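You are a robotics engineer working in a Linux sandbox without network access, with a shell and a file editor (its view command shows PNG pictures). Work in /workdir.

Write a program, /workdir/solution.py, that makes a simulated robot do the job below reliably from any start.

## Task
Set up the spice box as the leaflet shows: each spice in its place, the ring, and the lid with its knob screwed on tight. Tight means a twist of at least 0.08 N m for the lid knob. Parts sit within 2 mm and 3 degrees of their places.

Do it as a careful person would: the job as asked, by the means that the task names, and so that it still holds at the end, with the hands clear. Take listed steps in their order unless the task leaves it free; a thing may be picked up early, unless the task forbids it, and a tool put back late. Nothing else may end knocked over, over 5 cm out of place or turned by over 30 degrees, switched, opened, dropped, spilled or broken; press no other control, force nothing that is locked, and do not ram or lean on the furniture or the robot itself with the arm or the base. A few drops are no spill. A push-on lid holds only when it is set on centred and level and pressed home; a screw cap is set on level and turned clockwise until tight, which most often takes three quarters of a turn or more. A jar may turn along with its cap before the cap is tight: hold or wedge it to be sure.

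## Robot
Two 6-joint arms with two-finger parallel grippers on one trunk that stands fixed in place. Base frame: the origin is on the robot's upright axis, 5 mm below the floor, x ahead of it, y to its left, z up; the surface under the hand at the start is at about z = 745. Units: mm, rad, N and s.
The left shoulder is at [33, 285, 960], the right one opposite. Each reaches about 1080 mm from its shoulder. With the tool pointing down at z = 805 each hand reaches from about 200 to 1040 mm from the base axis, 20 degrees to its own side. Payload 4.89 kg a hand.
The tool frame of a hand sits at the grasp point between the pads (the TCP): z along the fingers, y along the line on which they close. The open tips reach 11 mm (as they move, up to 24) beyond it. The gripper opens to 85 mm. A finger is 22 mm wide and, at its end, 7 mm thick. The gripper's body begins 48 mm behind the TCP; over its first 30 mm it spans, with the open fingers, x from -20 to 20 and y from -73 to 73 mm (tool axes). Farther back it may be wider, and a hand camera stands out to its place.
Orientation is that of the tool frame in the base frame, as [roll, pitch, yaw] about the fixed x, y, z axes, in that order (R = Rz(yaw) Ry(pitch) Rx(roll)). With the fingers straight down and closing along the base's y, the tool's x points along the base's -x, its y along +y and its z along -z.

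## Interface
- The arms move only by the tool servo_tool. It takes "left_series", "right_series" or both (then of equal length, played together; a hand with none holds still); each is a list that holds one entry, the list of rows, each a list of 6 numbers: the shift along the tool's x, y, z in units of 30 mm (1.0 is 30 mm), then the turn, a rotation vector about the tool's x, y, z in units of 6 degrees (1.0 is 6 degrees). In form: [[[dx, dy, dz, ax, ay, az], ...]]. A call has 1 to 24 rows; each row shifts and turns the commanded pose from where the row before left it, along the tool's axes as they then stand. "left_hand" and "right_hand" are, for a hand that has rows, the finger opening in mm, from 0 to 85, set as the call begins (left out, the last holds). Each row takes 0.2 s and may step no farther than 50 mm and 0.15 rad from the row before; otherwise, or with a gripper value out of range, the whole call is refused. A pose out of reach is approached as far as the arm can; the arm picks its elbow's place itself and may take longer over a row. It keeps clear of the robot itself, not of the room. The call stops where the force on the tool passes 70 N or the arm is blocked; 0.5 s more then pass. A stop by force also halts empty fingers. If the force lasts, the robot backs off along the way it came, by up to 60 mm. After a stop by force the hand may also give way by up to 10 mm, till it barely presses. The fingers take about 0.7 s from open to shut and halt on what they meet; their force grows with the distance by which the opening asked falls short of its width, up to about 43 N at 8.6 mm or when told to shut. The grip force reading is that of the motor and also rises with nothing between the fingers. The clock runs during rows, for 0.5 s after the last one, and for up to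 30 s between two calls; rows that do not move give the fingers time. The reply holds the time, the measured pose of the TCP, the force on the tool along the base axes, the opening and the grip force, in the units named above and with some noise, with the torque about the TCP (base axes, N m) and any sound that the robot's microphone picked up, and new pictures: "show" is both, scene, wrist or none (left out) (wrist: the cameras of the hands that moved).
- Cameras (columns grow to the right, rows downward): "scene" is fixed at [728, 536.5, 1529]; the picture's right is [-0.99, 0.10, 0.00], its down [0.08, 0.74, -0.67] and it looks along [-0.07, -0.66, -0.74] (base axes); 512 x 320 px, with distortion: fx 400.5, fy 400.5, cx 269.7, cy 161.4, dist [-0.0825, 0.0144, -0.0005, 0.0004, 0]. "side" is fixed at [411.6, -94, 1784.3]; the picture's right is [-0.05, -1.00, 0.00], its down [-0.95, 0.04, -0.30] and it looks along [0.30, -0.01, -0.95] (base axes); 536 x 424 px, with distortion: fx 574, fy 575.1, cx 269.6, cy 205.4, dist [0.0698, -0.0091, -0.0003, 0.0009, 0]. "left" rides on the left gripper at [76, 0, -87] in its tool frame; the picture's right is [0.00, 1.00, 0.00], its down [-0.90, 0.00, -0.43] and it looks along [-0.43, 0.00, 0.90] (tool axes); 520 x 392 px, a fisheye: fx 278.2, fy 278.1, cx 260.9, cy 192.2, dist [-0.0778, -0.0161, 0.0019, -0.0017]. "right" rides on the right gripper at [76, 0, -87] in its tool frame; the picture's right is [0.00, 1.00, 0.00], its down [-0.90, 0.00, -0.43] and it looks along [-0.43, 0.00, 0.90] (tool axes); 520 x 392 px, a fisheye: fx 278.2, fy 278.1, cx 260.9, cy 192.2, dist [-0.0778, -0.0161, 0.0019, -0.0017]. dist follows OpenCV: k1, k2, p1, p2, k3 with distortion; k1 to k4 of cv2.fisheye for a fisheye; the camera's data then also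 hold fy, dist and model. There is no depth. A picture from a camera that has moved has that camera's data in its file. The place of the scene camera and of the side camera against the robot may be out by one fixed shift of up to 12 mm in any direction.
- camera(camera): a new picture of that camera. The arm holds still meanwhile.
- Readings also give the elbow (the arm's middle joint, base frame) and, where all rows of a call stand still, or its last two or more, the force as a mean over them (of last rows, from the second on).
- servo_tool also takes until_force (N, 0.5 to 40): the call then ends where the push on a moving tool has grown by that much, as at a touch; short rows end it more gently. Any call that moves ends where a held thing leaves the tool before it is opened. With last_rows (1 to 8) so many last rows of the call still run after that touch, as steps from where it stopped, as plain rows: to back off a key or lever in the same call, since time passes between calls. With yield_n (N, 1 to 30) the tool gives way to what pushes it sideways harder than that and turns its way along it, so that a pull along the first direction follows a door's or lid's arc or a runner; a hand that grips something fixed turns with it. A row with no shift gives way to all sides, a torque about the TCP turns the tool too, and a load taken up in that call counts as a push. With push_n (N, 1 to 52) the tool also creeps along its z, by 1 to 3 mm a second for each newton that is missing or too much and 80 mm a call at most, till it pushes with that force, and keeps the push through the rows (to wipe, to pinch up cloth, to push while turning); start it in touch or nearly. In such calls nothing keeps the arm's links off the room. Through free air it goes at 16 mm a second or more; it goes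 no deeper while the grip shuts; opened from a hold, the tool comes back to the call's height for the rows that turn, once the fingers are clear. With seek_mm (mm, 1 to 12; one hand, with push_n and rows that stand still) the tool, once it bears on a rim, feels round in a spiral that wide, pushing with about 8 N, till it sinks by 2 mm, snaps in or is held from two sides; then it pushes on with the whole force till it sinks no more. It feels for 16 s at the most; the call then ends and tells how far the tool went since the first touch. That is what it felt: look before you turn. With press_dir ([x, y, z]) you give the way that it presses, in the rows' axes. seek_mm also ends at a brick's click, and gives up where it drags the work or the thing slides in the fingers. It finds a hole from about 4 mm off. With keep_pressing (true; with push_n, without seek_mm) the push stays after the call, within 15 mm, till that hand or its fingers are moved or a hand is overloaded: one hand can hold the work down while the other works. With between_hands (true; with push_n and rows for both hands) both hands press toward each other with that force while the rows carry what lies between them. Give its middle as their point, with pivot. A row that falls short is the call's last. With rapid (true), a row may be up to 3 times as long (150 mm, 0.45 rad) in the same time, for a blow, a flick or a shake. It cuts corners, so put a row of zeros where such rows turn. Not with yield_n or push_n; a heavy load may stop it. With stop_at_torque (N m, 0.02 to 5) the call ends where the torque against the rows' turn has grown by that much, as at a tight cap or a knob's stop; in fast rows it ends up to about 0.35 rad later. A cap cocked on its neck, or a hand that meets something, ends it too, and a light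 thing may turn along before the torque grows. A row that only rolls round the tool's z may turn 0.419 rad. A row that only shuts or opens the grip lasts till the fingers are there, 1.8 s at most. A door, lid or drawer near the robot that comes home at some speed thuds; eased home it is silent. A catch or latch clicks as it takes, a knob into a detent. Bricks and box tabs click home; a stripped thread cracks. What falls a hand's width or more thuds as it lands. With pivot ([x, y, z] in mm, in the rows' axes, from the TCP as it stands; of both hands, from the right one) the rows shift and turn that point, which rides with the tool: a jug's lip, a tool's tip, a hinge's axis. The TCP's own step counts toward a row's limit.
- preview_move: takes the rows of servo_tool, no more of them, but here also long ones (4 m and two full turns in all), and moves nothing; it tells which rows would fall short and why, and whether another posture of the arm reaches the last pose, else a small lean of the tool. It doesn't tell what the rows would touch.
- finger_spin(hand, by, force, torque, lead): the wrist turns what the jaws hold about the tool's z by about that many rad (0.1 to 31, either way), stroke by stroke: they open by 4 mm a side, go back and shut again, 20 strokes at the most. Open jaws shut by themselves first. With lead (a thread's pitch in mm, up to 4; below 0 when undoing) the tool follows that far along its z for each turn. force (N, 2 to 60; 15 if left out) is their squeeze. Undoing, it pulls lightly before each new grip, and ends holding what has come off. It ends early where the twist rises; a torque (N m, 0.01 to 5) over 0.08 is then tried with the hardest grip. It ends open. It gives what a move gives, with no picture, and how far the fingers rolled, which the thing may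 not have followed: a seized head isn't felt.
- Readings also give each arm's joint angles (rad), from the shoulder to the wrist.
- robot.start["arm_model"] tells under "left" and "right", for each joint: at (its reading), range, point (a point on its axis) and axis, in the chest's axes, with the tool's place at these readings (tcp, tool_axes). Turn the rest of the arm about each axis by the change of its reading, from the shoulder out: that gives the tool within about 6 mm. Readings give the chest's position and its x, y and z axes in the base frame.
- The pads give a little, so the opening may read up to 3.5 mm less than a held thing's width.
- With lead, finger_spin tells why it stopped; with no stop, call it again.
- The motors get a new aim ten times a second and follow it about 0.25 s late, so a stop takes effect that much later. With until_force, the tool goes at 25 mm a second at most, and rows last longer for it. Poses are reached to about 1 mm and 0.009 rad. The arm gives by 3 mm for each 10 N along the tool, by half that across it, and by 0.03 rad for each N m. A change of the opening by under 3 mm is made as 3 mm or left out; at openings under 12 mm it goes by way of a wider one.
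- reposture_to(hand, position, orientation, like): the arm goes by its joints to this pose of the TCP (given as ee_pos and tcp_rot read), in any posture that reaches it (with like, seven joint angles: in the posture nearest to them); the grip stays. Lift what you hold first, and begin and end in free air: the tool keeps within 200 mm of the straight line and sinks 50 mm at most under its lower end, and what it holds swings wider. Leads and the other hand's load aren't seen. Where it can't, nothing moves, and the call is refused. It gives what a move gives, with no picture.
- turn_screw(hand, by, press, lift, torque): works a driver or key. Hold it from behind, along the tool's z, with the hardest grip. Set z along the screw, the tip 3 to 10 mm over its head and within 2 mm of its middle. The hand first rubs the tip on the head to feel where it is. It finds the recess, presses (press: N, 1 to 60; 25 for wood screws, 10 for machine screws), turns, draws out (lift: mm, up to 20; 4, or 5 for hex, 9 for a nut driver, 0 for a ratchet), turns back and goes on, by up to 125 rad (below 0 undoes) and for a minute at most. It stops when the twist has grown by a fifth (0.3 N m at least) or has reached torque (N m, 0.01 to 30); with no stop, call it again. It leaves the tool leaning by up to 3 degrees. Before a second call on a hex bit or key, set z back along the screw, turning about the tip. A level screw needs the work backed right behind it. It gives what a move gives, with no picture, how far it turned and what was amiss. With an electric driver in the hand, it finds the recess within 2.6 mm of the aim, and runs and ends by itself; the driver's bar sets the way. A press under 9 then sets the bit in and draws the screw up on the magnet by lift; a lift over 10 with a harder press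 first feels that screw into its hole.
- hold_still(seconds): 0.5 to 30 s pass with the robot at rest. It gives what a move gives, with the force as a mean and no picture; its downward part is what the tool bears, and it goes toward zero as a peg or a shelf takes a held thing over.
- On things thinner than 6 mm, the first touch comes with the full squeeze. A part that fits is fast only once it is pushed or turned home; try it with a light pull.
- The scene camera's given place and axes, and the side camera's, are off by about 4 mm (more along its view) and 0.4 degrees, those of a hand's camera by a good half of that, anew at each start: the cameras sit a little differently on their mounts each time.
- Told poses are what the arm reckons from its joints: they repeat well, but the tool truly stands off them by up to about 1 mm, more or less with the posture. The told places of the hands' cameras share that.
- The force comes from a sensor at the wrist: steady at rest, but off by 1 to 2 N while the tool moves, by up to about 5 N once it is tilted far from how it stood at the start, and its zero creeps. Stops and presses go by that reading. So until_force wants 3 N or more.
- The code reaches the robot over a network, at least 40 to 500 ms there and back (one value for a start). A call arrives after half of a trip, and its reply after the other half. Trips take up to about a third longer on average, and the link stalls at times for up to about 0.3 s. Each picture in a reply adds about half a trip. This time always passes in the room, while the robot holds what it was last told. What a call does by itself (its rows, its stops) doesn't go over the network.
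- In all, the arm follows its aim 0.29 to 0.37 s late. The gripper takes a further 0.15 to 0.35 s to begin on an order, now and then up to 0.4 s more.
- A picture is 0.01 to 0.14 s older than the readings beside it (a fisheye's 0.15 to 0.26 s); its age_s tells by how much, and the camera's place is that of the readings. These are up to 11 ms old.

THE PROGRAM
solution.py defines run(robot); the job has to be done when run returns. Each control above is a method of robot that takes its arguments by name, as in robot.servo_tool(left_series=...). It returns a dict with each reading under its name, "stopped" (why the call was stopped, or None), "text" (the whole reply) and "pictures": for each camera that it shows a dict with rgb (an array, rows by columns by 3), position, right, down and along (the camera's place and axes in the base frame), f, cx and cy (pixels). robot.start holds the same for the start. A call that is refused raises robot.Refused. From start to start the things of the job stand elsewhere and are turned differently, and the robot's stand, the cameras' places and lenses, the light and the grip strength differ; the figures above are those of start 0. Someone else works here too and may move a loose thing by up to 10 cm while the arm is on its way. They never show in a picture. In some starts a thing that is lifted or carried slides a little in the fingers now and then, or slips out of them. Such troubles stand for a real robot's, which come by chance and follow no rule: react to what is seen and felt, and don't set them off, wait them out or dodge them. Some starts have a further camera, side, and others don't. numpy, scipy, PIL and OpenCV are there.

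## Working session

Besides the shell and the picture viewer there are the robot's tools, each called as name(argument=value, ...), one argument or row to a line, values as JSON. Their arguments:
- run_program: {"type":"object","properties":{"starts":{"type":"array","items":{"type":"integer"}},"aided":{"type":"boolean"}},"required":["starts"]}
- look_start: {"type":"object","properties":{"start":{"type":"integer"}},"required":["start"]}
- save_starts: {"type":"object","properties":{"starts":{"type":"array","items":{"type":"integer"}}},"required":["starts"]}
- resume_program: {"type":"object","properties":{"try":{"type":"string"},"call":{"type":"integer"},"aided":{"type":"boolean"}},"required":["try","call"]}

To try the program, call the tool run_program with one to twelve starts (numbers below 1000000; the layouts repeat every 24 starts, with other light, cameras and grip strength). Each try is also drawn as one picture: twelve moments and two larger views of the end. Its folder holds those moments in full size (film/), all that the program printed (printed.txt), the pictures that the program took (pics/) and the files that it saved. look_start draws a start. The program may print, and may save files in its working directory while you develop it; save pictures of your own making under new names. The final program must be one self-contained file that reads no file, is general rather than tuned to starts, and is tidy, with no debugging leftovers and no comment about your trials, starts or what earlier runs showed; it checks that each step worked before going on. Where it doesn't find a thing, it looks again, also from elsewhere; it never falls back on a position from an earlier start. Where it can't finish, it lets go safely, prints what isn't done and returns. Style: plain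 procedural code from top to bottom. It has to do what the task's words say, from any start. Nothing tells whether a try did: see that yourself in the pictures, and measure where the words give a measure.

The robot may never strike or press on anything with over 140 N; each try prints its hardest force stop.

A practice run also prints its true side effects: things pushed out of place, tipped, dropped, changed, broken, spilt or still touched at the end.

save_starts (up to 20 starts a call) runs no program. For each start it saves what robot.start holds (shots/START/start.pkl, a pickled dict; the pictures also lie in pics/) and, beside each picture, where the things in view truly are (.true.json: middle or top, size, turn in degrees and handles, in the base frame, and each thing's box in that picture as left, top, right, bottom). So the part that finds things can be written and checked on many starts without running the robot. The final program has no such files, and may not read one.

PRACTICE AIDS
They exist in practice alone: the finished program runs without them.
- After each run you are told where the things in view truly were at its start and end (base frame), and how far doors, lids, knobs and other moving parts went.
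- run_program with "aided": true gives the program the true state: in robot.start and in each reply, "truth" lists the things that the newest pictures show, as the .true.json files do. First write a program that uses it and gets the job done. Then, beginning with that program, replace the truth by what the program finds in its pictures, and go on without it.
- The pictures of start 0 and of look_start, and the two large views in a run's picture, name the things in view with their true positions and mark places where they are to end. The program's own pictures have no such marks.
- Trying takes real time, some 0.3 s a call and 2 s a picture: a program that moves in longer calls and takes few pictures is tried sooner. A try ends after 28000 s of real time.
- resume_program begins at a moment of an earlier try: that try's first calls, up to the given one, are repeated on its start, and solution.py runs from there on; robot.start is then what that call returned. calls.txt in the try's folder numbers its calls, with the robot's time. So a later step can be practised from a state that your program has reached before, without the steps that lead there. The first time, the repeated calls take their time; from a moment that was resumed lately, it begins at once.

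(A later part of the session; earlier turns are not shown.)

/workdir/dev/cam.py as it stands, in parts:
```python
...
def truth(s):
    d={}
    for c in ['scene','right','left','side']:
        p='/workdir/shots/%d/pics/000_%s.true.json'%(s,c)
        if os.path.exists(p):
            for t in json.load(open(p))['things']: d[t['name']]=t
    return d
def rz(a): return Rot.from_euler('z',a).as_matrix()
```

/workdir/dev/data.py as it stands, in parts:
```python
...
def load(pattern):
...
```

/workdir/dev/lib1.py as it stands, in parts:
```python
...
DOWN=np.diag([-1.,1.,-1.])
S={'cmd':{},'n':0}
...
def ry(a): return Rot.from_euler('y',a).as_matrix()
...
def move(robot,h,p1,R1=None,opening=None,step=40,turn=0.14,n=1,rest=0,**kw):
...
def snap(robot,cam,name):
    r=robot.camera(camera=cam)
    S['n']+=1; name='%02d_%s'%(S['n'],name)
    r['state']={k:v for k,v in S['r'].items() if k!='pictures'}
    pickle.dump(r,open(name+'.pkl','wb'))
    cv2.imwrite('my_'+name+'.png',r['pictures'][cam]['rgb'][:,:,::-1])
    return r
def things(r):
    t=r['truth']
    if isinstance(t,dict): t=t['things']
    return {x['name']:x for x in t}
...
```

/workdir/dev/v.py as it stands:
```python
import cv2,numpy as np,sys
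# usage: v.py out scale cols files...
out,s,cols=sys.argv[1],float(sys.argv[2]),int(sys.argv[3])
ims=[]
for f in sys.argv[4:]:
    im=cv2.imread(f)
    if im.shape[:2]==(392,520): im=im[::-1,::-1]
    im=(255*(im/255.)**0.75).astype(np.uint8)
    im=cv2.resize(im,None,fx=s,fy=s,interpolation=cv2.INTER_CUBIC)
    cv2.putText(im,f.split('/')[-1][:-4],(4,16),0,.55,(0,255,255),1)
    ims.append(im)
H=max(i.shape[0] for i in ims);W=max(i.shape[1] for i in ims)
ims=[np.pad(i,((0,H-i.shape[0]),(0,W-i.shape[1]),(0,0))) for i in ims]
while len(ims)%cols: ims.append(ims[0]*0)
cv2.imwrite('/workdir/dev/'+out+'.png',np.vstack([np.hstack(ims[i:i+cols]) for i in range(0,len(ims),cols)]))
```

```bash
cd /workdir; cat solution.py | tail -60; ls runs/006_start10 | head -100; cat shots/10/pics/000_scene.true.json | head -c 2500
```

```text
    for i in range(0,len(rows),24):
        a={h+'_series':[rows[i:i+24]]}
        if opening is not None: a[h+'_hand']=float(opening)
        S['r']=robot.servo_tool(**a,**kw)
        if S['r']['stopped']: print('STOP',S['r']['stopped']); break
    return S['r']
def show(tag,h):
    r=S['r']; p,R=pose(h)
    print(tag,h[0],'t',r['t'],p,np.round(np.degrees(Rot.from_matrix(R@DOWN.T).as_rotvec()),1),'F',r.get(h+'_mean force',r[h+'_ft_force']),'T',r[h+'_ft_torque'],'op',r[h+'_opening'],r[h+'_grip_force'],[ (k,r[k]) for k in r if 'sound' in k or 'hear' in k])
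def move(robot,h,p1,R1=None,opening=None,step=40,turn=0.14,n=1,rest=0,**kw):
    p,R=S['cmd'].get(h) or pose(h)
    R1=R if R1 is None else R1; p1=np.array(p1,float)
    r=servo(robot,h,rows_to(p,R,p1,R1,step,turn,n)+[[0.]*6]*rest,opening,**kw)
    p,R=pose(h)
    if r['stopped'] or kw or np.linalg.norm(p-p1)>3: S['cmd'][h]=(p,R)
    else: S['cmd'][h]=(p1+0.4*(p-p1),R1@Rot.from_rotvec(0.4*Rot.from_matrix(R1.T@R).as_rotvec()).as_matrix())
    show('move err %s'%np.round(p-p1,1),h)
    return r
def grip(robot,h,w,n=1):
    servo(robot,h,[[0.]*6]*n,w); show('grip %s'%w,h)
CAMP=np.array([76,0,-87.]); CAMA=np.array([-0.4305,0,0.9026])
def cam_pose(target,dist,elev,yaw):
    R=rz(yaw)@ry(elev-np.arctan2(0.9026,0.4305))@DOWN
    return np.array(target)-dist*(R@CAMA)-R@CAMP,R
def snap(robot,cam,name):
    r=robot.camera(camera=cam)
    S['n']+=1; name='%02d_%s'%(S['n'],name)
    r['state']={k:v for k,v in S['r'].items() if k!='pictures'}
    pickle.dump(r,open(name+'.pkl','wb'))
    cv2.imwrite('my_'+name+'.png',r['pictures'][cam]['rgb'][:,:,::-1])
    return r
def things(r):
    t=r['truth']
    if isinstance(t,dict): t=t['things']
    return {x['name']:x for x in t}
def extra(r):
    print('   TEXT',[l for l in r['text'].split('\n') if not l.startswith(('left','right','chest','t:'))])
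def st(robot,tag):
    r=snap(robot,'right',tag); T=things(r)
    print('    ',[(n,T[n]['centre'],T[n]['yaw'],T[n]['tilt']) for n in ['lid knob','glazed lid','sealing ring','spice tin'] if n in T])
def run(robot):
    S['r']=robot.hold_still(seconds=0.5)
    h='right'; show('start',h); print(S['r'].keys())
    p0,_=pose(h)
    for s in range(5):
        grip(robot,h,44,1)
        z=pose(h)[0][2] if s else p0[2]
        for a in (0,150):
            move(robot,h,[678.3,-89.3,z],rz(np.radians(a))@DOWN,turn=0.14)
        S['cmd']={}
        grip(robot,h,0,1)
        S['r']=robot.hold_still(seconds=0.5); show('gripped',h)
        r=servo(robot,h,[[0]*6]*3,push_n=12); show('push',h); extra(r)
        r=servo(robot,h,[[0,0,0,0,0,12.5/6]]*24,push_n=12,stop_at_torque=0.15); show('turn',h); extra(r)
        st(robot,'turn')
        S['cmd']={}
        if r['stopped']: break
    for i in range(14):
        r=servo(robot,h,[[0,0,0,0,0,2/6]]*2+[[0]*6]*2,push_n=15,keep_pressing=True); show('step',h); extra(r)
        if i%2: st(robot,'step')
01_salt_above.pkl
02_salt_pre.pkl
03_salt_held.pkl
04_salt_over.pkl
05_salt_low.pkl
06_salt_set.pkl
07_salt_done.pkl
08_chilli_above.pkl
09_chilli_pre.pkl
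10_chilli_held.pkl
11_chilli_over.pkl
12_chilli_low.pkl
13_chilli_set.pkl
14_chilli_done.pkl
15_mustard_above.pkl
16_mustard_pre.pkl
17_mustard_held.pkl
18_mustard_over.pkl
19_mustard_low.pkl
20_mustard_set.pkl
21_mustard_done.pkl
22_turmeric_above.pkl
23_turmeric_pre.pkl
24_turmeric_held.pkl
25_turmeric_over.pkl
26_turmeric_low.pkl
27_turmeric_set.pkl
28_turmeric_done.pkl
29_clove_above.pkl
30_clove_pre.pkl
31_clove_held.pkl
32_clove_over.pkl
33_clove_low.pkl
34_clove_set.pkl
35_clove_done.pkl
36_cardamom_above.pkl
37_cardamom_pre.pkl
38_cardamom_held.pkl
39_cardamom_over.pkl
40_cardamom_low.pkl
41_cardamom_set.pkl
42_cardamom_done.pkl
43_coriander_above.pkl
44_coriander_pre.pkl
45_coriander_held.pkl
46_coriander_over.pkl
47_coriander_low.pkl
48_coriander_set.pkl
49_coriander_done.pkl
50_ring_above.pkl
51_ring_pre.pkl
52_ring_held.pkl
53_ring_over.pkl
54_ring_low.pkl
55_ring_set.pkl
56_ring_done.pkl
57_lid_above.pkl
58_lid_pre.pkl
59_lid_touch.pkl
calls.txt
film
film.png
my_01_salt_above.png
my_02_salt_pre.png
my_03_salt_held.png
my_04_salt_over.png
my_05_salt_low.png
my_06_salt_set.png
my_07_salt_done.png
my_08_chilli_above.png
my_09_chilli_pre.png
my_10_chilli_held.png
my_11_chilli_over.png
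my_12_chilli_low.png
my_13_chilli_set.png
my_14_chilli_done.png
my_15_mustard_above.png
my_16_mustard_pre.png
my_17_mustard_held.png
my_18_mustard_over.png
my_19_mustard_low.png
my_20_mustard_set.png
my_21_mustard_done.png
my_22_turmeric_above.png
my_23_turmeric_pre.png
my_24_turmeric_held.png
my_25_turmeric_over.png
my_26_turmeric_low.png
my_27_turmeric_set.png
my_28_turmeric_done.png
my_29_clove_above.png
my_30_clove_pre.png
my_31_clove_held.png
my_32_clove_over.png
my_33_clove_low.png
my_34_clove_set.png
my_35_clove_done.png
my_36_cardamom_above.png
my_37_cardamom_pre.png
my_38_cardamom_held.png
{"time_s": 0.0, "things": [{"name": "spice tin", "centre": [678.0, -89.0, 776.0], "size": [196.0, 196.0, 52.0], "yaw": -90.0, "tilt": 0, "foot_top_z": [750.0, 802.0], "box": [196, 127, 272, 194]}, {"name": "salt cup", "centre": [847.0, 135.0, 769.0], "size": [52.0, 52.0, 38.0], "yaw": 90.0, "tilt": 0, "foot_top_z": [750.0, 788.0], "box": [168, 229, 195, 259]}, {"name": "turmeric cup", "centre": [846.0, -35.0, 769.0], "size": [52.0, 52.0, 38.0], "yaw": 90.0, "tilt": 0, "foot_top_z": [750.0, 788.0], "box": [161, 176, 185, 201]}, {"name": "mustard cup", "centre": [844.0, -290.0, 769.0], "size": [52.0, 52.0, 38.0], "yaw": 90.0, "tilt": 0, "foot_top_z": [750.0, 788.0], "box": [154, 116, 175, 137]}, {"name": "chilli cup", "centre": [848.0, 220.0, 769.0], "size": [52.0, 52.0, 38.0], "yaw": 90.0, "tilt": 0, "foot_top_z": [750.0, 788.0], "box": [172, 261, 201, 294]}, {"name": "coriander cup", "centre": [878.0, -418.0, 769.0], "size": [52.0, 52.0, 38.0], "yaw": 109.0, "tilt": 0, "foot_top_z": [750.0, 788.0], "box": [141, 94, 160, 114]}, {"name": "cardamom cup", "centre": [847.0, 50.0, 769.0], "size": [52.0, 52.0, 38.0], "yaw": 90.0, "tilt": 0, "foot_top_z": [750.0, 788.0], "box": [164,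 200, 190, 228]}, {"name": "clove cup", "centre": [830.0, -177.0, 769.0], "size": [52.0, 52.0, 38.0], "yaw": -173.0, "tilt": 0, "foot_top_z": [750.0, 788.0], "box": [163, 139, 184, 161]}, {"name": "sealing ring", "centre": [657.0, 189.0, 756.0], "size": [196.0, 196.0, 12.0], "yaw": 37.0, "tilt": 0, "foot_top_z": [750.0, 762.0], "box": [228, 210, 318, 287]}, {"name": "glazed lid", "centre": [676.0, -354.0, 767.0], "size": [203.0, 203.0, 33.0], "yaw": 89.0, "tilt": 0, "foot_top_z": [750.0, 783.0], "box": [184, 87, 250, 129]}, {"name": "lid knob", "centre": [824.0, -107.0, 764.0], "size": [32.0, 32.0, 27.0], "yaw": -80.0, "tilt": 0, "foot_top_z": [750.0, 777.0], "box": [172, 161, 185, 175]}, {"name": "spice board", "centre": [730.0, -89.0, 745.0], "size": [720.0, 330.0, 10.0], "yaw": -90.0, "tilt": 0, "foot_top_z": [740.0, 750.0], "box": [147, 88, 324, 313]}, {"name": "napkin", "centre": [781.0, 400.0, 766.0], "corners": [[688.0, 348.0, 741.0], [904.0, 357.0, 741.0], [808.0, 501.0, 743.0], [718.0, 500.0, 762.0]], "top_z": 822.0, "own_corners": [[904.0, 357.0, 741.0], [781.0, 388.0, 741.0], [715.0, 345.0, 741.0], [808.0, 501.0, 743.0]], "lies_open": 0.2, "box": [191, 317, 286, 337]}, {"name": "spice box leaflet", "centre": [992.0, -91.0, 873.0], "size": [420.0, 193.0, 265.0], "yaw": -90.0,
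```

```bash
cd /workdir; R=runs/006_start10; python dev/v.py a 1 3 $R/my_01*.png $R/my_03*.png $R/my_04*.png $R/my_36*.png $R/my_46*.png $R/my_49*.png $R/my_50*.png $R/my_53*.png $R/my_57*.png; python dev/v.py b 1 3 shots/10/pics/000_scene.png shots/10/pics/000_right.png shots/10/pics/000_left.png shots/3/pics/000_scene.png shots/3/pics/000_right.png shots/3/pics/000_left.png
```

```text
(no output)
```

View /workdir/dev/a.png

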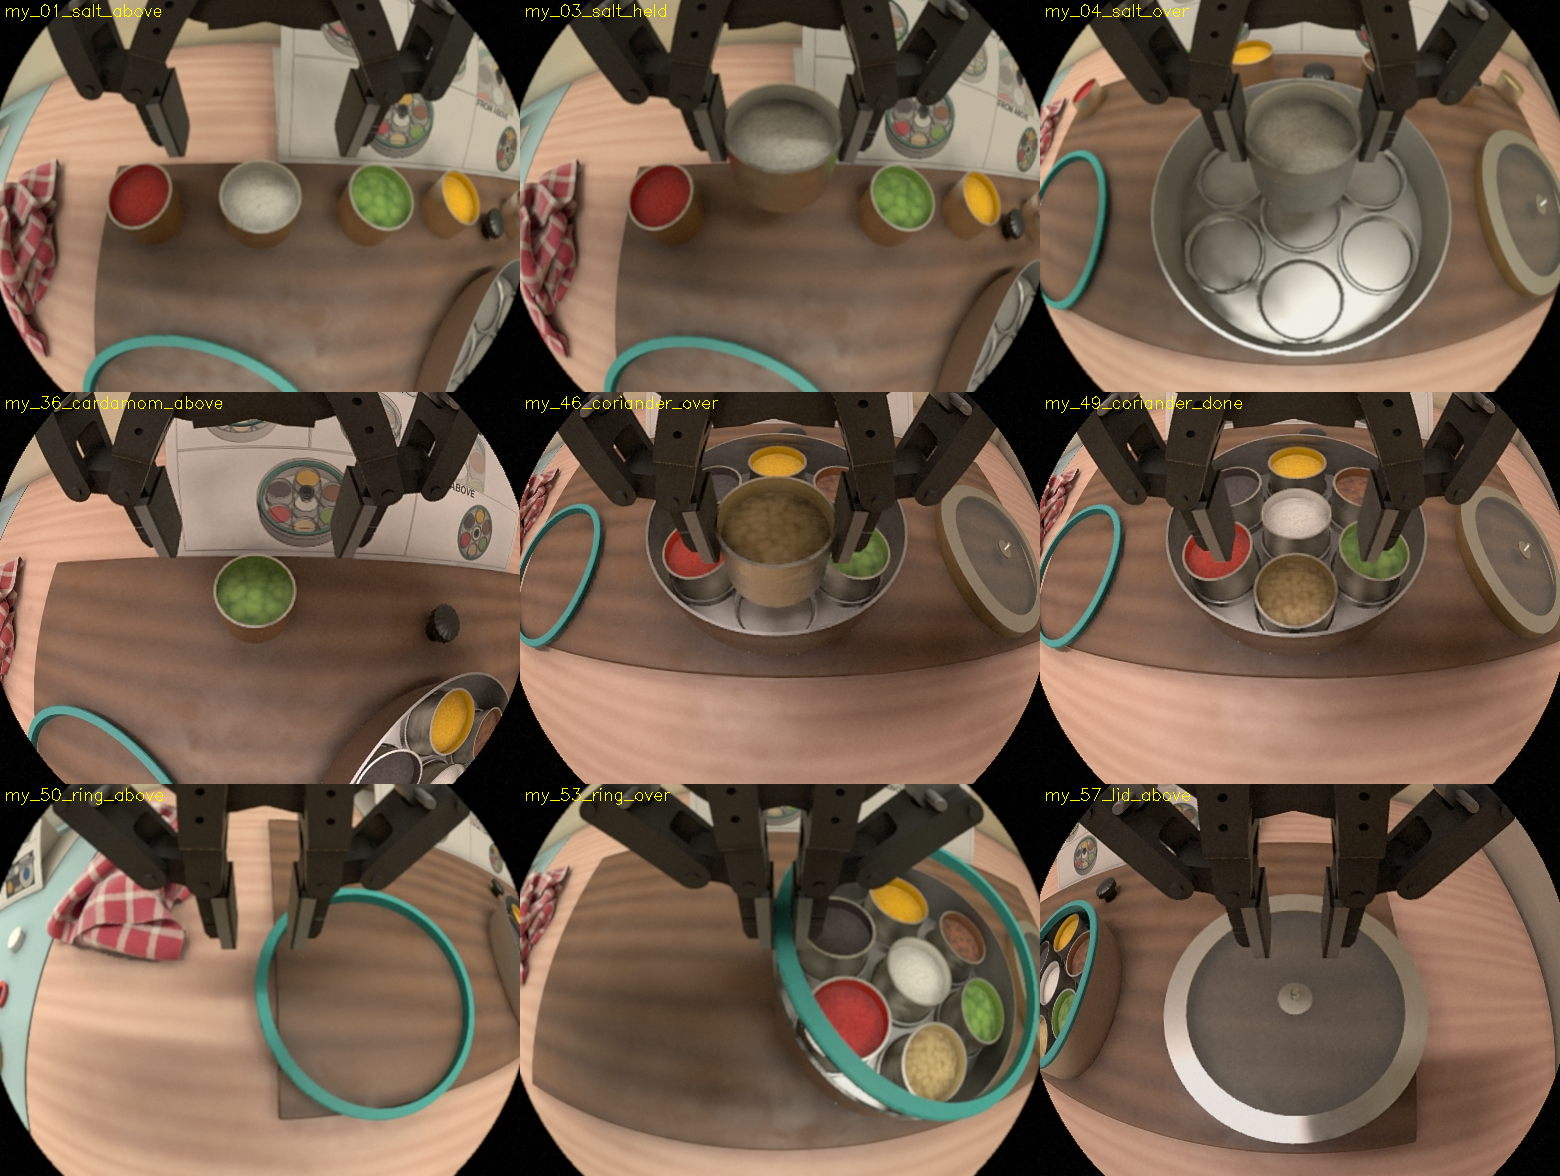

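View /workdir/dev/b.png

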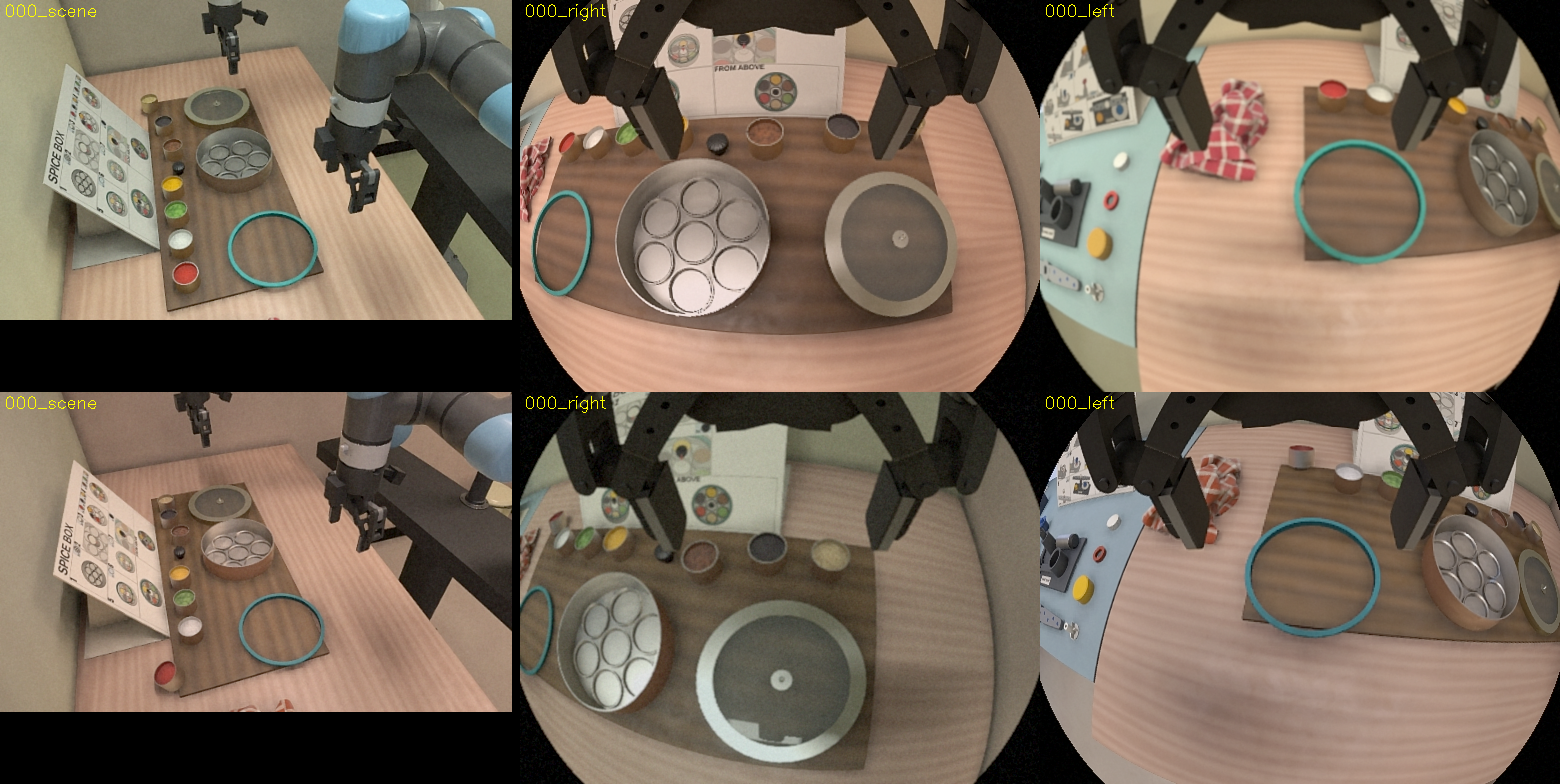

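```bash
cd /workdir; cat > /tmp/a.py <<'E'
import sys; sys.path.insert(0,'/workdir/dev')
from cam import *
for s in range(24):
    T=truth(s); t=T['spice tin']; b=T['spice board']; c=np.array(t['centre']); R=rz(np.radians(t['yaw']+90))
    out=[]
    for n in ['sealing ring','glazed lid','lid knob','spice board']:
        q=(np.array(T[n]['centre'])-c)@R
        out.append('%s %4d %4d %3d t%d'%(n[-4:],q[0],q[1],q[2],T[n]['tilt']))
    print(s,t['centre'],t['yaw']+90,'|',' | '.join(out),[ (n[:4],v['tilt']) for n,v in T.items() if 'cup' in n and v['tilt']>2])
d=pickle.load(open('shots/0/start.pkl','rb'))
print(d.keys()); print({k:v for k,v in d['pictures']['right'].items() if k!='rgb'})
E
python /tmp/a.py
```

```text
0 [717.0, -159.0, 781.0] 3.0 | ring  -14  240 -19 t0 |  lid    0 -240  -9 t0 | knob  151  -40 -12 t0 | oard   52    0 -30 t0 [('cori', 17)]
1 [702.0, -115.0, 770.0] -12.0 | ring   -3  277 -19 t0 |  lid   -2 -239  -8 t0 | knob  166   -6 -11 t0 | oard   51    0 -30 t0 []
2 [652.0, -285.0, 775.0] -14.0 | ring   -1  239 -19 t0 |  lid    1 -239  -8 t0 | knob  159  -53 -11 t0 | oard   51    0 -30 t0 [('salt', 19)]
3 [660.0, -141.0, 773.0] -7.0 | ring  -31  270 -19 t0 |  lid    0 -239  -9 t0 | knob  157  -43 -12 t0 | oard   52    0 -30 t0 [('chil', 21)]
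4 [681.0, -170.0, 784.0] 9.0 | ring  -22  256 -20 t0 |  lid   -6 -277 -10 t0 | knob  140  -37 -13 t0 | oard   51    0 -31 t0 [('chil', 21)]
5 [688.0, -189.0, 772.0] 2.0 | ring  -42  273 -20 t0 |  lid   13 -313 -10 t0 | knob  167  -29 -13 t0 | oard   52    0 -31 t0 []
6 [664.0, -138.0, 774.0] -6.0 | ring  -42  233 -19 t0 |  lid  -11 -313  -8 t0 | knob  137  -49 -11 t0 | oard   52    0 -30 t0 []
7 [670.0, -150.0, 782.0] -11.0 | ring  -27  282 -20 t0 |  lid  -10 -283 -10 t0 | knob  135  -26 -13 t0 | oard   51    0 -31 t0 []Traceback (most recent call last):
  File "/tmp/a.py", line 4, in <module>
    T=truth(s); t=T['spice tin']; b=T['spice board']; c=np.array(t['centre']); R=rz(np.radians(t['yaw']+90))
                                    ~^^^^^^^^^^^^^^^
KeyError: 'spice board'
```

```bash
cd /workdir; sed -i "s/; b=T\['spice board'\]//; s/        q=(np/        if n not in T: continue\n        q=(np/" /tmp/a.py; python /tmp/a.py | tail -18; python dev/v.py a 0.75 4 shots/{2,4,8,9,12,15,17,20}/pics/000_scene.png
```

```text
8 [732.0, -168.0, 770.0] 2.0 | ring  -12  290 -20 t0 |  lid    1 -240 -10 t0 | knob  154   -6 -13 t0 [('cori', 21)]
9 [673.0, -282.0, 769.0] -6.0 | ring  -46  257 -19 t0 |  lid  -11 -269  -9 t0 | knob  166  -30 -12 t0 | oard   51    0 -30 t0 [('cori', 17)]
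10 [678.0, -89.0, 776.0] 0.0 | ring  -21  278 -20 t0 |  lid   -2 -265  -9 t0 | knob  146  -18 -12 t0 | oard   52    0 -31 t0 []
11 [631.0, -202.0, 780.0] -8.0 | ring   -4  307 -19 t0 |  lid   -1 -239  -8 t0 | knob  131  -58 -11 t0 | oard   52    0 -30 t0 []
12 [684.0, -189.0, 782.0] -11.0 | ring   -5  285 -20 t0 |  lid    0 -239  -9 t0 | knob  179  -27 -12 t0 | oard   51    0 -31 t0 []
13 [694.0, -28.0, 780.0] 10.0 | ring   -1  240 -20 t0 |  lid    1 -239  -9 t0 | knob  146  -48 -12 t0 | oard   51    0 -31 t0 [('cori', 19)]
14 [658.0, -107.0, 785.0] 4.0 | ring   -1  240 -20 t0 |  lid   -5 -317  -9 t0 | knob  167  -29 -12 t0 | oard   52    0 -31 t0 []
15 [684.0, -144.0, 777.0] -2.0 | ring    2  240 -20 t0 |  lid   -1 -240 -10 t0 | knob  140  -32 -13 t0 | oard   52    0 -31 t0 [('cori', 18)]
16 [674.0, -134.0, 780.0] 3.0 | ring  -38  224 -19 t0 |  lid  -11 -257  -9 t0 | knob  166  -30 -12 t0 | oard   52    0 -30 t0 []
17 [715.0, -168.0, 780.0] 2.0 | ring  -39  224 -20 t0 |  lid    0 -240  -9 t0 | knob  167  -29 -12 t0 | oard   52    0 -31 t0 []
18 [754.0, -170.0, 770.0] 2.0 | ring  -19  262 -20 t0 |  lid    2 -317 -10 t0 | knob  167  -29 -13 t0 [('cori', 19)]
19 [699.0, -123.0, 782.0] -1.0 | ring  -32  259 -20 t0 |  lid   -7 -299  -9 t0 | knob  158  -39 -12 t0 | oard   52    0 -31 t0 []
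20 [704.0, -170.0, 773.0] -14.0 | ring  -29  285 -19 t0 |  lid    0 -306  -8 t0 | knob   12 -159 -11 t0 | oard   51    0 -30 t0 []
21 [659.0, -85.0, 772.0] 1.0 | ring  -29  226 -20 t0 |  lid   -6 -324  -9 t0 | knob  166  -28 -12 t0 | oard   52    1 -31 t0 []
22 [667.0, -215.0, 783.0] -1.0 | ring   -8  263 -20 t0 |  lid    1 -240  -9 t0 | knob  164   -9 -12 t0 | oard   52    0 -31 t0 [('chil', 22)]
23 [715.0, -22.0, 784.0] 11.0 | ring  -52  288 -20 t0 |  lid   -4 -314  -9 t0 | knob  160  -41 -12 t0 | oard   52    1 -31 t0 []
dict_keys(['stopped', 'text', 't', 'left_ee_pos', 'left_tcp_rot', 'left_ft_force', 'left_ft_torque', 'left_opening', 'left_grip_force', 'left_joint angles', 'left_elbow', 'right_ee_pos', 'right_tcp_rot', 'right_ft_force', 'right_ft_torque', 'right_opening', 'right_grip_force', 'right_joint angles', 'right_elbow', 'chest position', 'chest axes', 'pictures', 'arm_model'])
{'position': array([ 569.5, -295. , 1190. ]), 'right': array([8.e-04, 1.e+00, 7.e-04]), 'down': array([ 9.020e-01, -9.000e-04,  4.316e-01]), 'along': array([ 4.316e-01,  4.000e-04, -9.020e-01]), 'f': 278.2, 'cx': 260.9, 'cy': 192.2, 'fy': 278.1, 'dist': array([-0.0778, -0.0161,  0.0019, -0.0017]), 'model': 'fisheye', 'age_s': 0.197}
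```

View /workdir/dev/a.png

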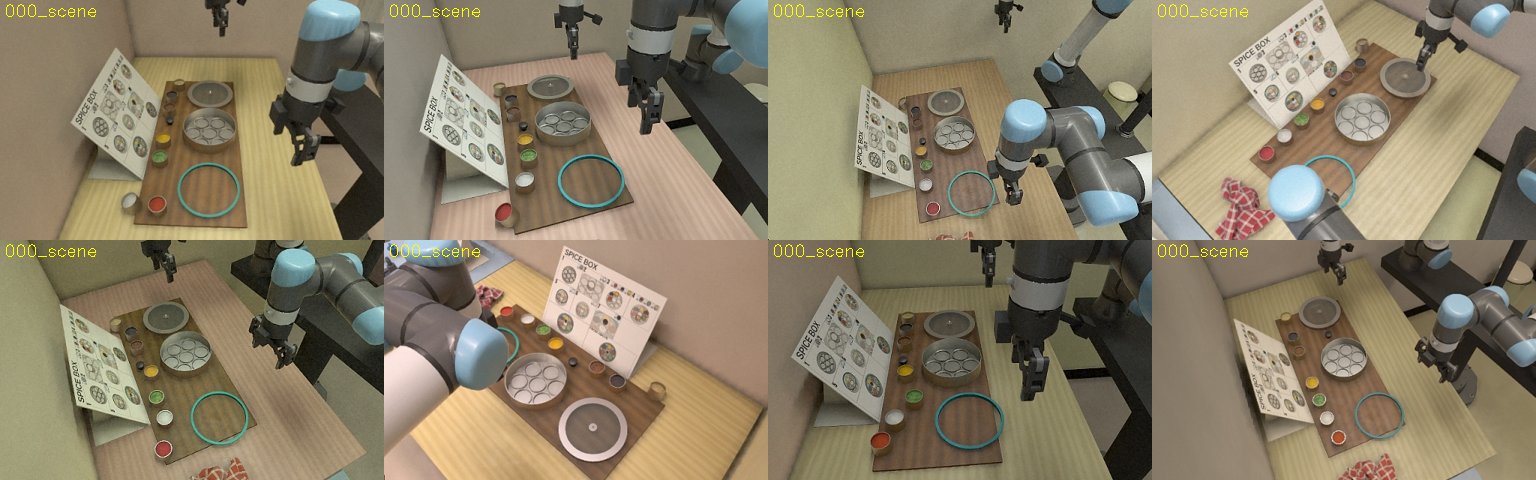

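```bash
cd /workdir; cat dev/lib1.py > solution.py; cat >> solution.py <<'E'
def reach_ok(h,p,R):
    z=R[:,2]; W=p-242*z-np.array([60,420 if h=='left' else -420,960])
    r=np.sqrt(max(W[0]**2+W[1]**2-134**2,1)); u=W[:2]/np.linalg.norm(W[:2]); t=np.arctan2(z[:2]@u,-z[2])
    return np.hypot(r-100*np.cos(t),W[2]-100*np.sin(t))
def att(yaw,lean): return rz(np.radians(yaw))@ry(-np.radians(lean))@DOWN
def go(robot,h,p,R,w=None):
    move(robot,h,p,R,w,step=48,turn=0.148,rest=2)
def run(robot):
    S['r']=robot.start
    T=things(robot.start)
    go(robot,'left',[450,420,1050],DOWN)
    h='right'
    for i,(x,y,z,yaw,lean) in enumerate([(700,-500,990,0,0),(830,-470,990,-5,10),(830,-230,990,5,10),(690,-250,990,5,0),(690,-20,990,20,0),(790,20,980,25,18),(680,150,980,45,20)]):
        p=np.array([x,y,z],float);R=att(yaw,lean); print('reach',reach_ok(h,p,R))
        go(robot,h,p,R,85); r=snap(robot,h,'survey%d'%i); T.update(things(r))
    c=np.array(T['spice tin']['centre']); zb=c[2]-26
    for i,(dx,dz,yaw,lean) in enumerate([(20,215,0,-12),(0,125,0,0),(0,150,80,0),(0,150,-80,0),(-20,190,0,15)]):
        R=att(yaw,lean); p=np.array([c[0]+dx,c[1],zb+dz])
        go(robot,h,p,R,85); snap(robot,h,'calib%d'%i)
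    rng=np.random.default_rng(int(c[0]*7+c[1]*3)%1000)
    cups=[n for n in T if 'cup' in n]
    names=[n for n in cups if T[n]['tilt']>3]
    names+=[n for n in rng.permutation(cups) if n not in names][:3-len(names)]
    for n in names+['lid knob','glazed lid','sealing ring']:
        c=np.array(T[n]['centre'])
        h='right' if np.hypot(c[0]-60,c[1]+420)<930 or c[1]<0 else 'left'
        if h=='left': go(robot,'right',[500,-420,1000],DOWN)
        az=np.degrees(np.arctan2(c[1]-(420 if h=='left' else -420),c[0]-60))
        for j,(off,dz) in enumerate([((-15,45),160),((0,0),125)]):
            for lean in range(0,40,5):
                R=att(az*0.7,lean); p=np.array([c[0],c[1],zb+40])-R[:,2]*(dz-40)+rz(np.radians(az*0.7))@np.array([*off,0])
                if reach_ok(h,p,R)<800: break
            go(robot,h,p,R,70); snap(robot,h,n.split()[0 if 'cup' in n else 1]+str(j))
        if h=='left': go(robot,'left',[450,420,1050],DOWN)
E
```

```text
(no output)
```

run_program(
  starts=[24,26,27,28,32,33,37,39,42,44,46,47],
  aided=true,
)

```text
start 24: the program ran to its end; ended at 75 s after 49 calls; force stops 0; side effects: none; picture: runs/010_start24/film.png
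truly, at the start (base frame, mm): spice tin middle [717.0, -159.0, 781.0], turned -87.0 degrees; salt cup middle [873.0, 74.0, 774.0], turned 93.0 degrees; turmeric cup middle [863.0, -90.0, 774.0], turned -106.0 degrees; mustard cup middle [894.0, -351.0, 774.0], turned 93.0 degrees; chilli cup middle [869.0, 159.0, 774.0], turned 93.0 degrees; coriander cup middle [963.0, -450.0, 770.0], turned 135.0 degrees; cardamom cup middle [877.0, -11.0, 774.0], turned 93.0 degrees; clove cup middle [889.0, -266.0, 774.0], turned 93.0 degrees; sealing ring middle [690.0, 80.0, 761.0], turned 69.0 degrees; glazed lid middle [729.0, -399.0, 771.0], turned 93.0 degrees; lid knob middle [870.0, -192.0, 768.0], turned -14.0 degrees; spice board middle [769.0, -156.0, 750.0], turned -87.0 degrees; napkin middle [792.0, 334.0, 770.0], its own corners [[917.0, 299.0, 745.0], [793.0, 322.0, 745.0], [730.0, 275.0, 745.0], [813.0, 437.0, 747.0]], 20% lying open
truly, at the end (base frame, mm): spice tin middle [717.0, -159.0, 781.0], turned -87.0 degrees; salt cup middle [873.0, 74.0, 774.0], turned 93.0 degrees; turmeric cup middle [863.0, -90.0, 774.0], turned -106.0 degrees; mustard cup middle [894.0, -351.0, 774.0], turned 93.0 degrees; chilli cup middle [869.0, 159.0, 774.0], turned 93.0 degrees; coriander cup middle [963.0, -450.0, 770.0], turned 135.0 degrees; cardamom cup middle [877.0, -11.0, 774.0], turned 93.0 degrees; clove cup middle [889.0, -266.0, 774.0], turned 93.0 degrees; sealing ring middle [690.0, 80.0, 761.0], turned 69.0 degrees; glazed lid middle [729.0, -399.0, 771.0], turned 93.0 degrees; lid knob middle [870.0, -192.0, 768.0], turned -14.0 degrees; spice board middle [769.0, -156.0, 750.0], turned -87.0 degrees; napkin middle [792.0, 334.0, 770.0], its own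 corners [[917.0, 299.0, 745.0], [793.0, 322.0, 745.0], [730.0, 275.0, 745.0], [813.0, 437.0, 747.0]], 20% lying open; pump impeller middle [485.0, 535.0, 761.0], turned 113.0 degrees; pump cover middle [570.0, 539.0, 758.0], turned 93.0 degrees; bearing ring middle [655.0, 543.0, 750.0], turned 93.0 degrees
.2 979.9] [  4.  -17.7  24.8] F [0.82, 0.35, 0.48] T [0.01, 0.03, 0.0] op 85.2 0.0 []
reach 687.5200553450568
move err [-0.5 -0.4  0. ] r t 21.4 [679.5 149.6 980. ] [  8.  -19.   44.7] F [0.48, 0.29, 0.56] T [-0.03, 0.12, 0.03] op 85.2 0.1 []
move err [-0.1 -0.2  0.6] r t 24.7 [ 736.9 -159.2  970.6] [-0.1 11.9 -0.1] F [0.07, -0.85, 0.7] T [0.04, -0.04, -0.05] op 85.2 0.2 []
move err [-0.1  0.1 -0.3] r t 26.9 [ 716.9 -158.9  879.7] [0.1 0.1 0. ] F [0.26, 0.28, 0.46] T [-0.04, 0.01, 0.0] op 85.2 0.0 []
move err [-0.2 -0.1  0.1] r t 30.9 [ 716.8 -159.1  905.1] [ 0.1  0.1 80. ] F [0.07, 0.22, 0.44] T [-0.01, -0.02, -0.01] op 85.2 0.1 []
move err [-0.3  0.1 -0.1] r t 36.5 [ 716.7 -158.9  904.9] [  0.  -0. -80.] F [-0.45, 0.15, 0.08] T [-0.03, -0.12, -0.02] op 85.2 0.0 []
move err [0.6 0.1 0.1] r t 40.4 [ 697.6 -158.9  945.1] [ -0.3 -15.   -0.1] F [0.24, 0.54, 0.33] T [-0.04, 0.04, 0.01] op 85.2 0.0 []
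move err [-0.6  0.2 -0.1] r t 43.9 [ 938.  -404.2  914.4] [ 0.3 -5.2 -1. ] F [0.31, -0.09, 0.52] T [-0.01, 0.01, -0.02] op 70.3 0.0 []
move err [ 0.4  0.5 -0.1] r t 46.2 [ 956.  -449.3  879.6] [-0.2 -5.  -1.4] F [-0.17, 0.31, 0.53] T [-0.1, -0.07, -0.01] op 70.3 0.0 []
move err [-0.2  0.6  0.2] r t 50.3 [838.3  24.1 914.7] [ 0.8 -4.8 18.6] F [0.01, 0.57, 0.65] T [0.03, 0.04, 0.01] op 70.3 0.0 []
move err [ 0.2  0.6 -0.8] r t 52.5 [870.2 -12.8 878.9] [ 0.8 -4.8 18.6] F [0.31, 0.35, 0.34] T [-0.1, 0.03, 0.0] op 70.3 0.0 []
move err [ 0.2 -0.   0.7] r t 55.5 [ 868.6 -223.3  915.7] [-0.1 -0.3  7.5] F [-0.23, -0.45, 0.5] T [0.0, -0.02, -0.01] op 70.3 0.0 []
move err [-0.4 -0.5 -0.1] r t 57.8 [ 888.6 -266.5  879.9] [ 0.  -0.1  7.4] F [0.37, 0.08, 0.58] T [-0.03, 0.0, -0.02] op 70.3 0.1 []
move err [ 0.1 -0.   0.2] r t 60.3 [ 846.8 -150.7  915.2] [-0.1  0.3 11. ] F [-0.29, 0.67, 0.83] T [0.0, -0.04, -0.02] op 70.3 0.1 []
move err [0.  0.5 0.2] r t 62.6 [ 870.  -191.5  880.2] [-0.1  0.2 11. ] F [0.1, -0.23, 0.45] T [-0.01, -0.04, 0.0] op 70.3 0.0 []
move err [-0.7 -0.2 -0.4] r t 65.5 [ 712.3 -354.5  914.6] [ 0.2 -0.3  1.4] F [-0.76, -0.3, 0.29] T [-0.02, -0.02, -0.02] op 70.3 0.0 []
move err [ 0.4 -0.5 -0.3] r t 67.7 [ 729.4 -399.5  879.7] [ 0.2 -0.1  0.9] F [0.02, 0.19, 0.38] T [-0.07, -0.02, -0.01] op 70.3 0.1 []
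move err [ 0.2  0.2 -1.5] r t 71.9 [656.5 113.5 913.5] [ 0.  -0.1 26.9] F [-0.17, 0.55, 1.12] T [0.02, 0.0, -0.01] op 70.3 0.0 []
move err [-0.4 -0.3 -0.7] r t 74.2 [689.6  79.7 879.3] [ 0.1  0.1 26.9] F [0.19, -0.17, 0.21] T [0.0, -0.02, -0.02] op 70.3 0.1 []

start 26: the program ran to its end; ended at 63 s after 49 calls; force stops 0; side effects: none; picture: runs/010_start26/film.png
truly, at the start (base frame, mm): spice tin middle [652.0, -285.0, 775.0], turned -104.0 degrees; salt cup middle [947.0, -44.0, 765.0], turned -117.0 degrees; turmeric cup middle [827.0, -271.0, 768.0], turned 76.0 degrees; mustard cup middle [767.0, -519.0, 768.0], turned 76.0 degrees; chilli cup middle [871.0, -14.0, 768.0], turned 77.0 degrees; coriander cup middle [722.0, -605.0, 768.0], turned -7.0 degrees; cardamom cup middle [848.0, -188.0, 768.0], turned 76.0 degrees; clove cup middle [787.0, -436.0, 768.0], turned 76.0 degrees; sealing ring middle [709.0, -52.0, 755.0], turned 76.0 degrees; glazed lid middle [595.0, -518.0, 766.0], turned 76.0 degrees; lid knob middle [794.0, -376.0, 763.0], turned 162.0 degrees; spice board middle [702.0, -297.0, 744.0], turned -104.0 degrees; spice box leaflet middle [956.0, -359.0, 872.0], turned -104.0 degrees; napkin middle [862.0, 167.0, 765.0], its own corners [[973.0, 99.0, 740.0], [860.0, 155.0, 740.0], [786.0, 128.0, 740.0], [911.0, 260.0, 742.0]], 20% lying open
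truly, at the end (base frame, mm): spice tin middle [652.0, -285.0, 775.0], turned -104.0 degrees; salt cup middle [947.0, -44.0, 765.0], turned -117.0 degrees; turmeric cup middle [827.0, -271.0, 768.0], turned 76.0 degrees; mustard cup middle [767.0, -519.0, 768.0], turned 76.0 degrees; chilli cup middle [871.0, -14.0, 768.0], turned 77.0 degrees; coriander cup middle [722.0, -605.0, 768.0], turned -7.0 degrees; cardamom cup middle [848.0, -188.0, 768.0], turned 76.0 degrees; clove cup middle [787.0, -436.0, 768.0], turned 76.0 degrees; sealing ring middle [709.0, -52.0, 755.0], turned 76.0 degrees; glazed lid middle [595.0, -518.0, 766.0], turned 76.0 degrees; lid knob middle [794.0, -376.0, 763.0], turned 162.0 degrees; spice board middle [702.0, -297.0, 744.0], turned -104.0 degrees; napkin middle [862.0, 167.0, 765.0], its own corners [[973.0, 99.0, 740.0], [860.0, 155.0, 740.0], [786.0, 128.0, 740.0], [911.0, 260.0, 742.0]], 20% lying open; pump impeller middle [622.0, 444.0, 755.0], turned 97.0 degrees; pump cover middle [705.0, 425.0, 752.0], turned 77.0 degrees; spice box leaflet middle [956.0, -359.0, 872.0], turned -104.0 degrees
4.  -17.7  25. ] F [0.45, -0.61, -0.1] T [0.1, -0.09, 0.03] op 85.2 0.0 []
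reach 687.5200553450568
move err [-0.5 -0.2  0.4] r t 18.1 [679.5 149.8 980.4] [  7.8 -19.1  44.8] F [0.13, -0.35, -0.07] T [0.07, 0.03, 0.03] op 85.2 0.1 []
move err [-1.2 -0.1 -0.7] r t 21.5 [ 670.8 -285.1  963.3] [ 0.1 12.1 -0.2] F [-0.32, -1.65, 0.25] T [0.18, -0.03, -0.04] op 85.2 0.1 []
move err [-1.2  0.2  0.4] r t 23.4 [ 650.8 -284.8  874.4] [-0.1 -0.1 -0.2] F [0.47, -0.87, -0.36] T [0.1, -0.01, 0.0] op 85.2 0.1 []
move err [-0.6  0.4  0.2] r t 26.8 [ 651.4 -284.6  899.2] [ 0.1 -0.1 80.2] F [0.28, -0.62, -0.63] T [0.05, 0.01, -0.02] op 85.2 0.0 []
move err [-0.5  0.2  0. ] r t 32.1 [ 651.5 -284.8  899. ] [  0.2   0.1 -80. ] F [0.02, -0.83, 0.13] T [0.09, 0.02, 0.01] op 85.2 0.0 []
move err [-0.1  0.   0.2] r t 35.5 [ 631.9 -285.   939.2] [ -0.1 -14.9  -0.2] F [0.5, -0.67, -0.44] T [0.05, 0.09, 0.01] op 85.2 0.0 []
move err [-0.3  0.1 -0.3] r t 38.6 [890.  -13.4 904.6] [  2.1 -14.7  15.8] F [0.84, -0.23, 0.16] T [0.02, 0.04, 0.01] op 70.3 0.0 []
move err [-0.4  0.1  0.1] r t 40.5 [925.5 -50.  871.2] [  2.2 -15.   15.8] F [0.24, -0.71, -0.25] T [0.03, 0.03, 0.01] op 70.3 0.0 []
move err [-0.   0.2  0.2] r t 42.5 [832.5  20.7 908.7] [ 0.7 -5.1 18.6] F [-0.56, -0.6, -0.09] T [0.13, 0.03, 0.01] op 70.3 0.0 []
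move err [-0.5 -0.2  0.4] r t 44.4 [863.5 -16.6 874.1] [ 0.9 -4.9 18.7] F [0.12, -0.93, -0.07] T [0.09, -0.04, -0.01] op 70.3 0.0 []
move err [ 0.3 -0.1  0. ] r t 46.4 [ 824.6 -147.   909. ] [ 0.   0.1 11.6] F [-0.55, -1.3, 0.11] T [0.07, -0.01, -0.01] op 70.3 0.1 []
move err [ 0.   0.2 -0.6] r t 48.3 [ 848.  -187.8  873.4] [ 0.   0.1 11.7] F [0.35, -0.85, -0.03] T [0.13, 0.01, -0.01] op 70.3 0.0 []
move err [-0.3 -0.  -0.4] r t 50.5 [ 776.8 -331.7  908.6] [0.1 0.2 2.5] F [-0.49, -1.1, 0.17] T [0.08, -0.03, 0.0] op 70.3 0.1 []
move err [ 0.3  0.  -0.3] r t 52.4 [ 794.3 -376.   873.7] [0.1 0.2 2.5] F [0.12, -1.13, 0.18] T [0.12, -0.01, -0.01] op 70.3 0.0 []
move err [-0.1  1.1 -0.7] r t 54.9 [ 585.7 -470.4  908.3] [ 0.1 -0.2 -7.3] F [-0.67, -1.0, 0.3] T [0.09, 0.02, 0.0] op 70.3 0.0 []
move err [-0.3 -0.2 -0.4] r t 56.7 [ 594.7 -518.2  873.6] [ 0.1 -0.2 -7.3] F [0.29, -1.04, 0.24] T [0.03, 0.0, -0.01] op 70.3 0.2 []
move err [ 0.2  0.6 -1. ] r t 60.4 [679.3 -14.6 908. ] [-0.1  0.2 20.7] F [-0.02, -0.37, 0.32] T [0.13, -0.09, -0.01] op 70.3 0.1 []
move err [ 0.6  0.2 -0.3] r t 62.3 [709.6 -51.8 873.7] [-0.1  0.2 20.7] F [0.05, -0.79, 0.02] T [0.1, -0.02, -0.02] op 70.3 0.0 []

start 27: the program ran to its end; ended at 73 s after 51 calls; force stops 0; side effects: none; picture: runs/010_start27/film.png
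truly, at the start (base frame, mm): spice tin middle [660.0, -141.0, 773.0], turned -97.0 degrees; salt cup middle [854.0, 62.0, 766.0], turned 83.0 degrees; turmeric cup middle [833.0, -107.0, 766.0], turned 83.0 degrees; mustard cup middle [801.0, -360.0, 766.0], turned 83.0 degrees; chilli cup middle [925.0, 148.0, 763.0], turned 175.0 degrees; coriander cup middle [791.0, -444.0, 766.0], turned 83.0 degrees; cardamom cup middle [843.0, -22.0, 766.0], turned 83.0 degrees; clove cup middle [788.0, -269.0, 766.0], turned -4.0 degrees; sealing ring middle [662.0, 131.0, 753.0], turned 1.0 degrees; glazed lid middle [630.0, -379.0, 763.0], turned 83.0 degrees; lid knob middle [811.0, -203.0, 760.0], turned -100.0 degrees; spice board middle [712.0, -147.0, 742.0], turned -97.0 degrees; napkin middle [818.0, 332.0, 762.0], its own corners [[936.0, 276.0, 737.0], [818.0, 320.0, 737.0], [747.0, 285.0, 737.0], [857.0, 430.0, 739.0]], 20% lying open
truly, at the end (base frame, mm): spice tin middle [660.0, -141.0, 773.0], turned -97.0 degrees; salt cup middle [854.0, 62.0, 766.0], turned 83.0 degrees; turmeric cup middle [833.0, -107.0, 766.0], turned 83.0 degrees; mustard cup middle [801.0, -360.0, 766.0], turned 83.0 degrees; chilli cup middle [925.0, 148.0, 763.0], turned 175.0 degrees; coriander cup middle [791.0, -444.0, 766.0], turned 83.0 degrees; cardamom cup middle [843.0, -22.0, 766.0], turned 83.0 degrees; clove cup middle [788.0, -269.0, 766.0], turned -4.0 degrees; sealing ring middle [662.0, 131.0, 753.0], turned 1.0 degrees; glazed lid middle [630.0, -379.0, 763.0], turned 83.0 degrees; lid knob middle [811.0, -203.0, 760.0], turned -100.0 degrees; napkin middle [818.0, 332.0, 762.0], its own corners [[936.0, 276.0, 737.0], [818.0, 320.0, 737.0], [747.0, 285.0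, 737.0], [857.0, 430.0, 739.0]], 20% lying open; spice board middle [712.0, -147.0, 742.0], turned -97.0 degrees; pump impeller middle [551.0, 582.0, 753.0], turned 103.0 degrees; pump cover middle [635.0, 572.0, 750.0], turned 83.0 degrees; spice box leaflet middle [971.0, -179.0, 869.0], turned -97.0 degrees
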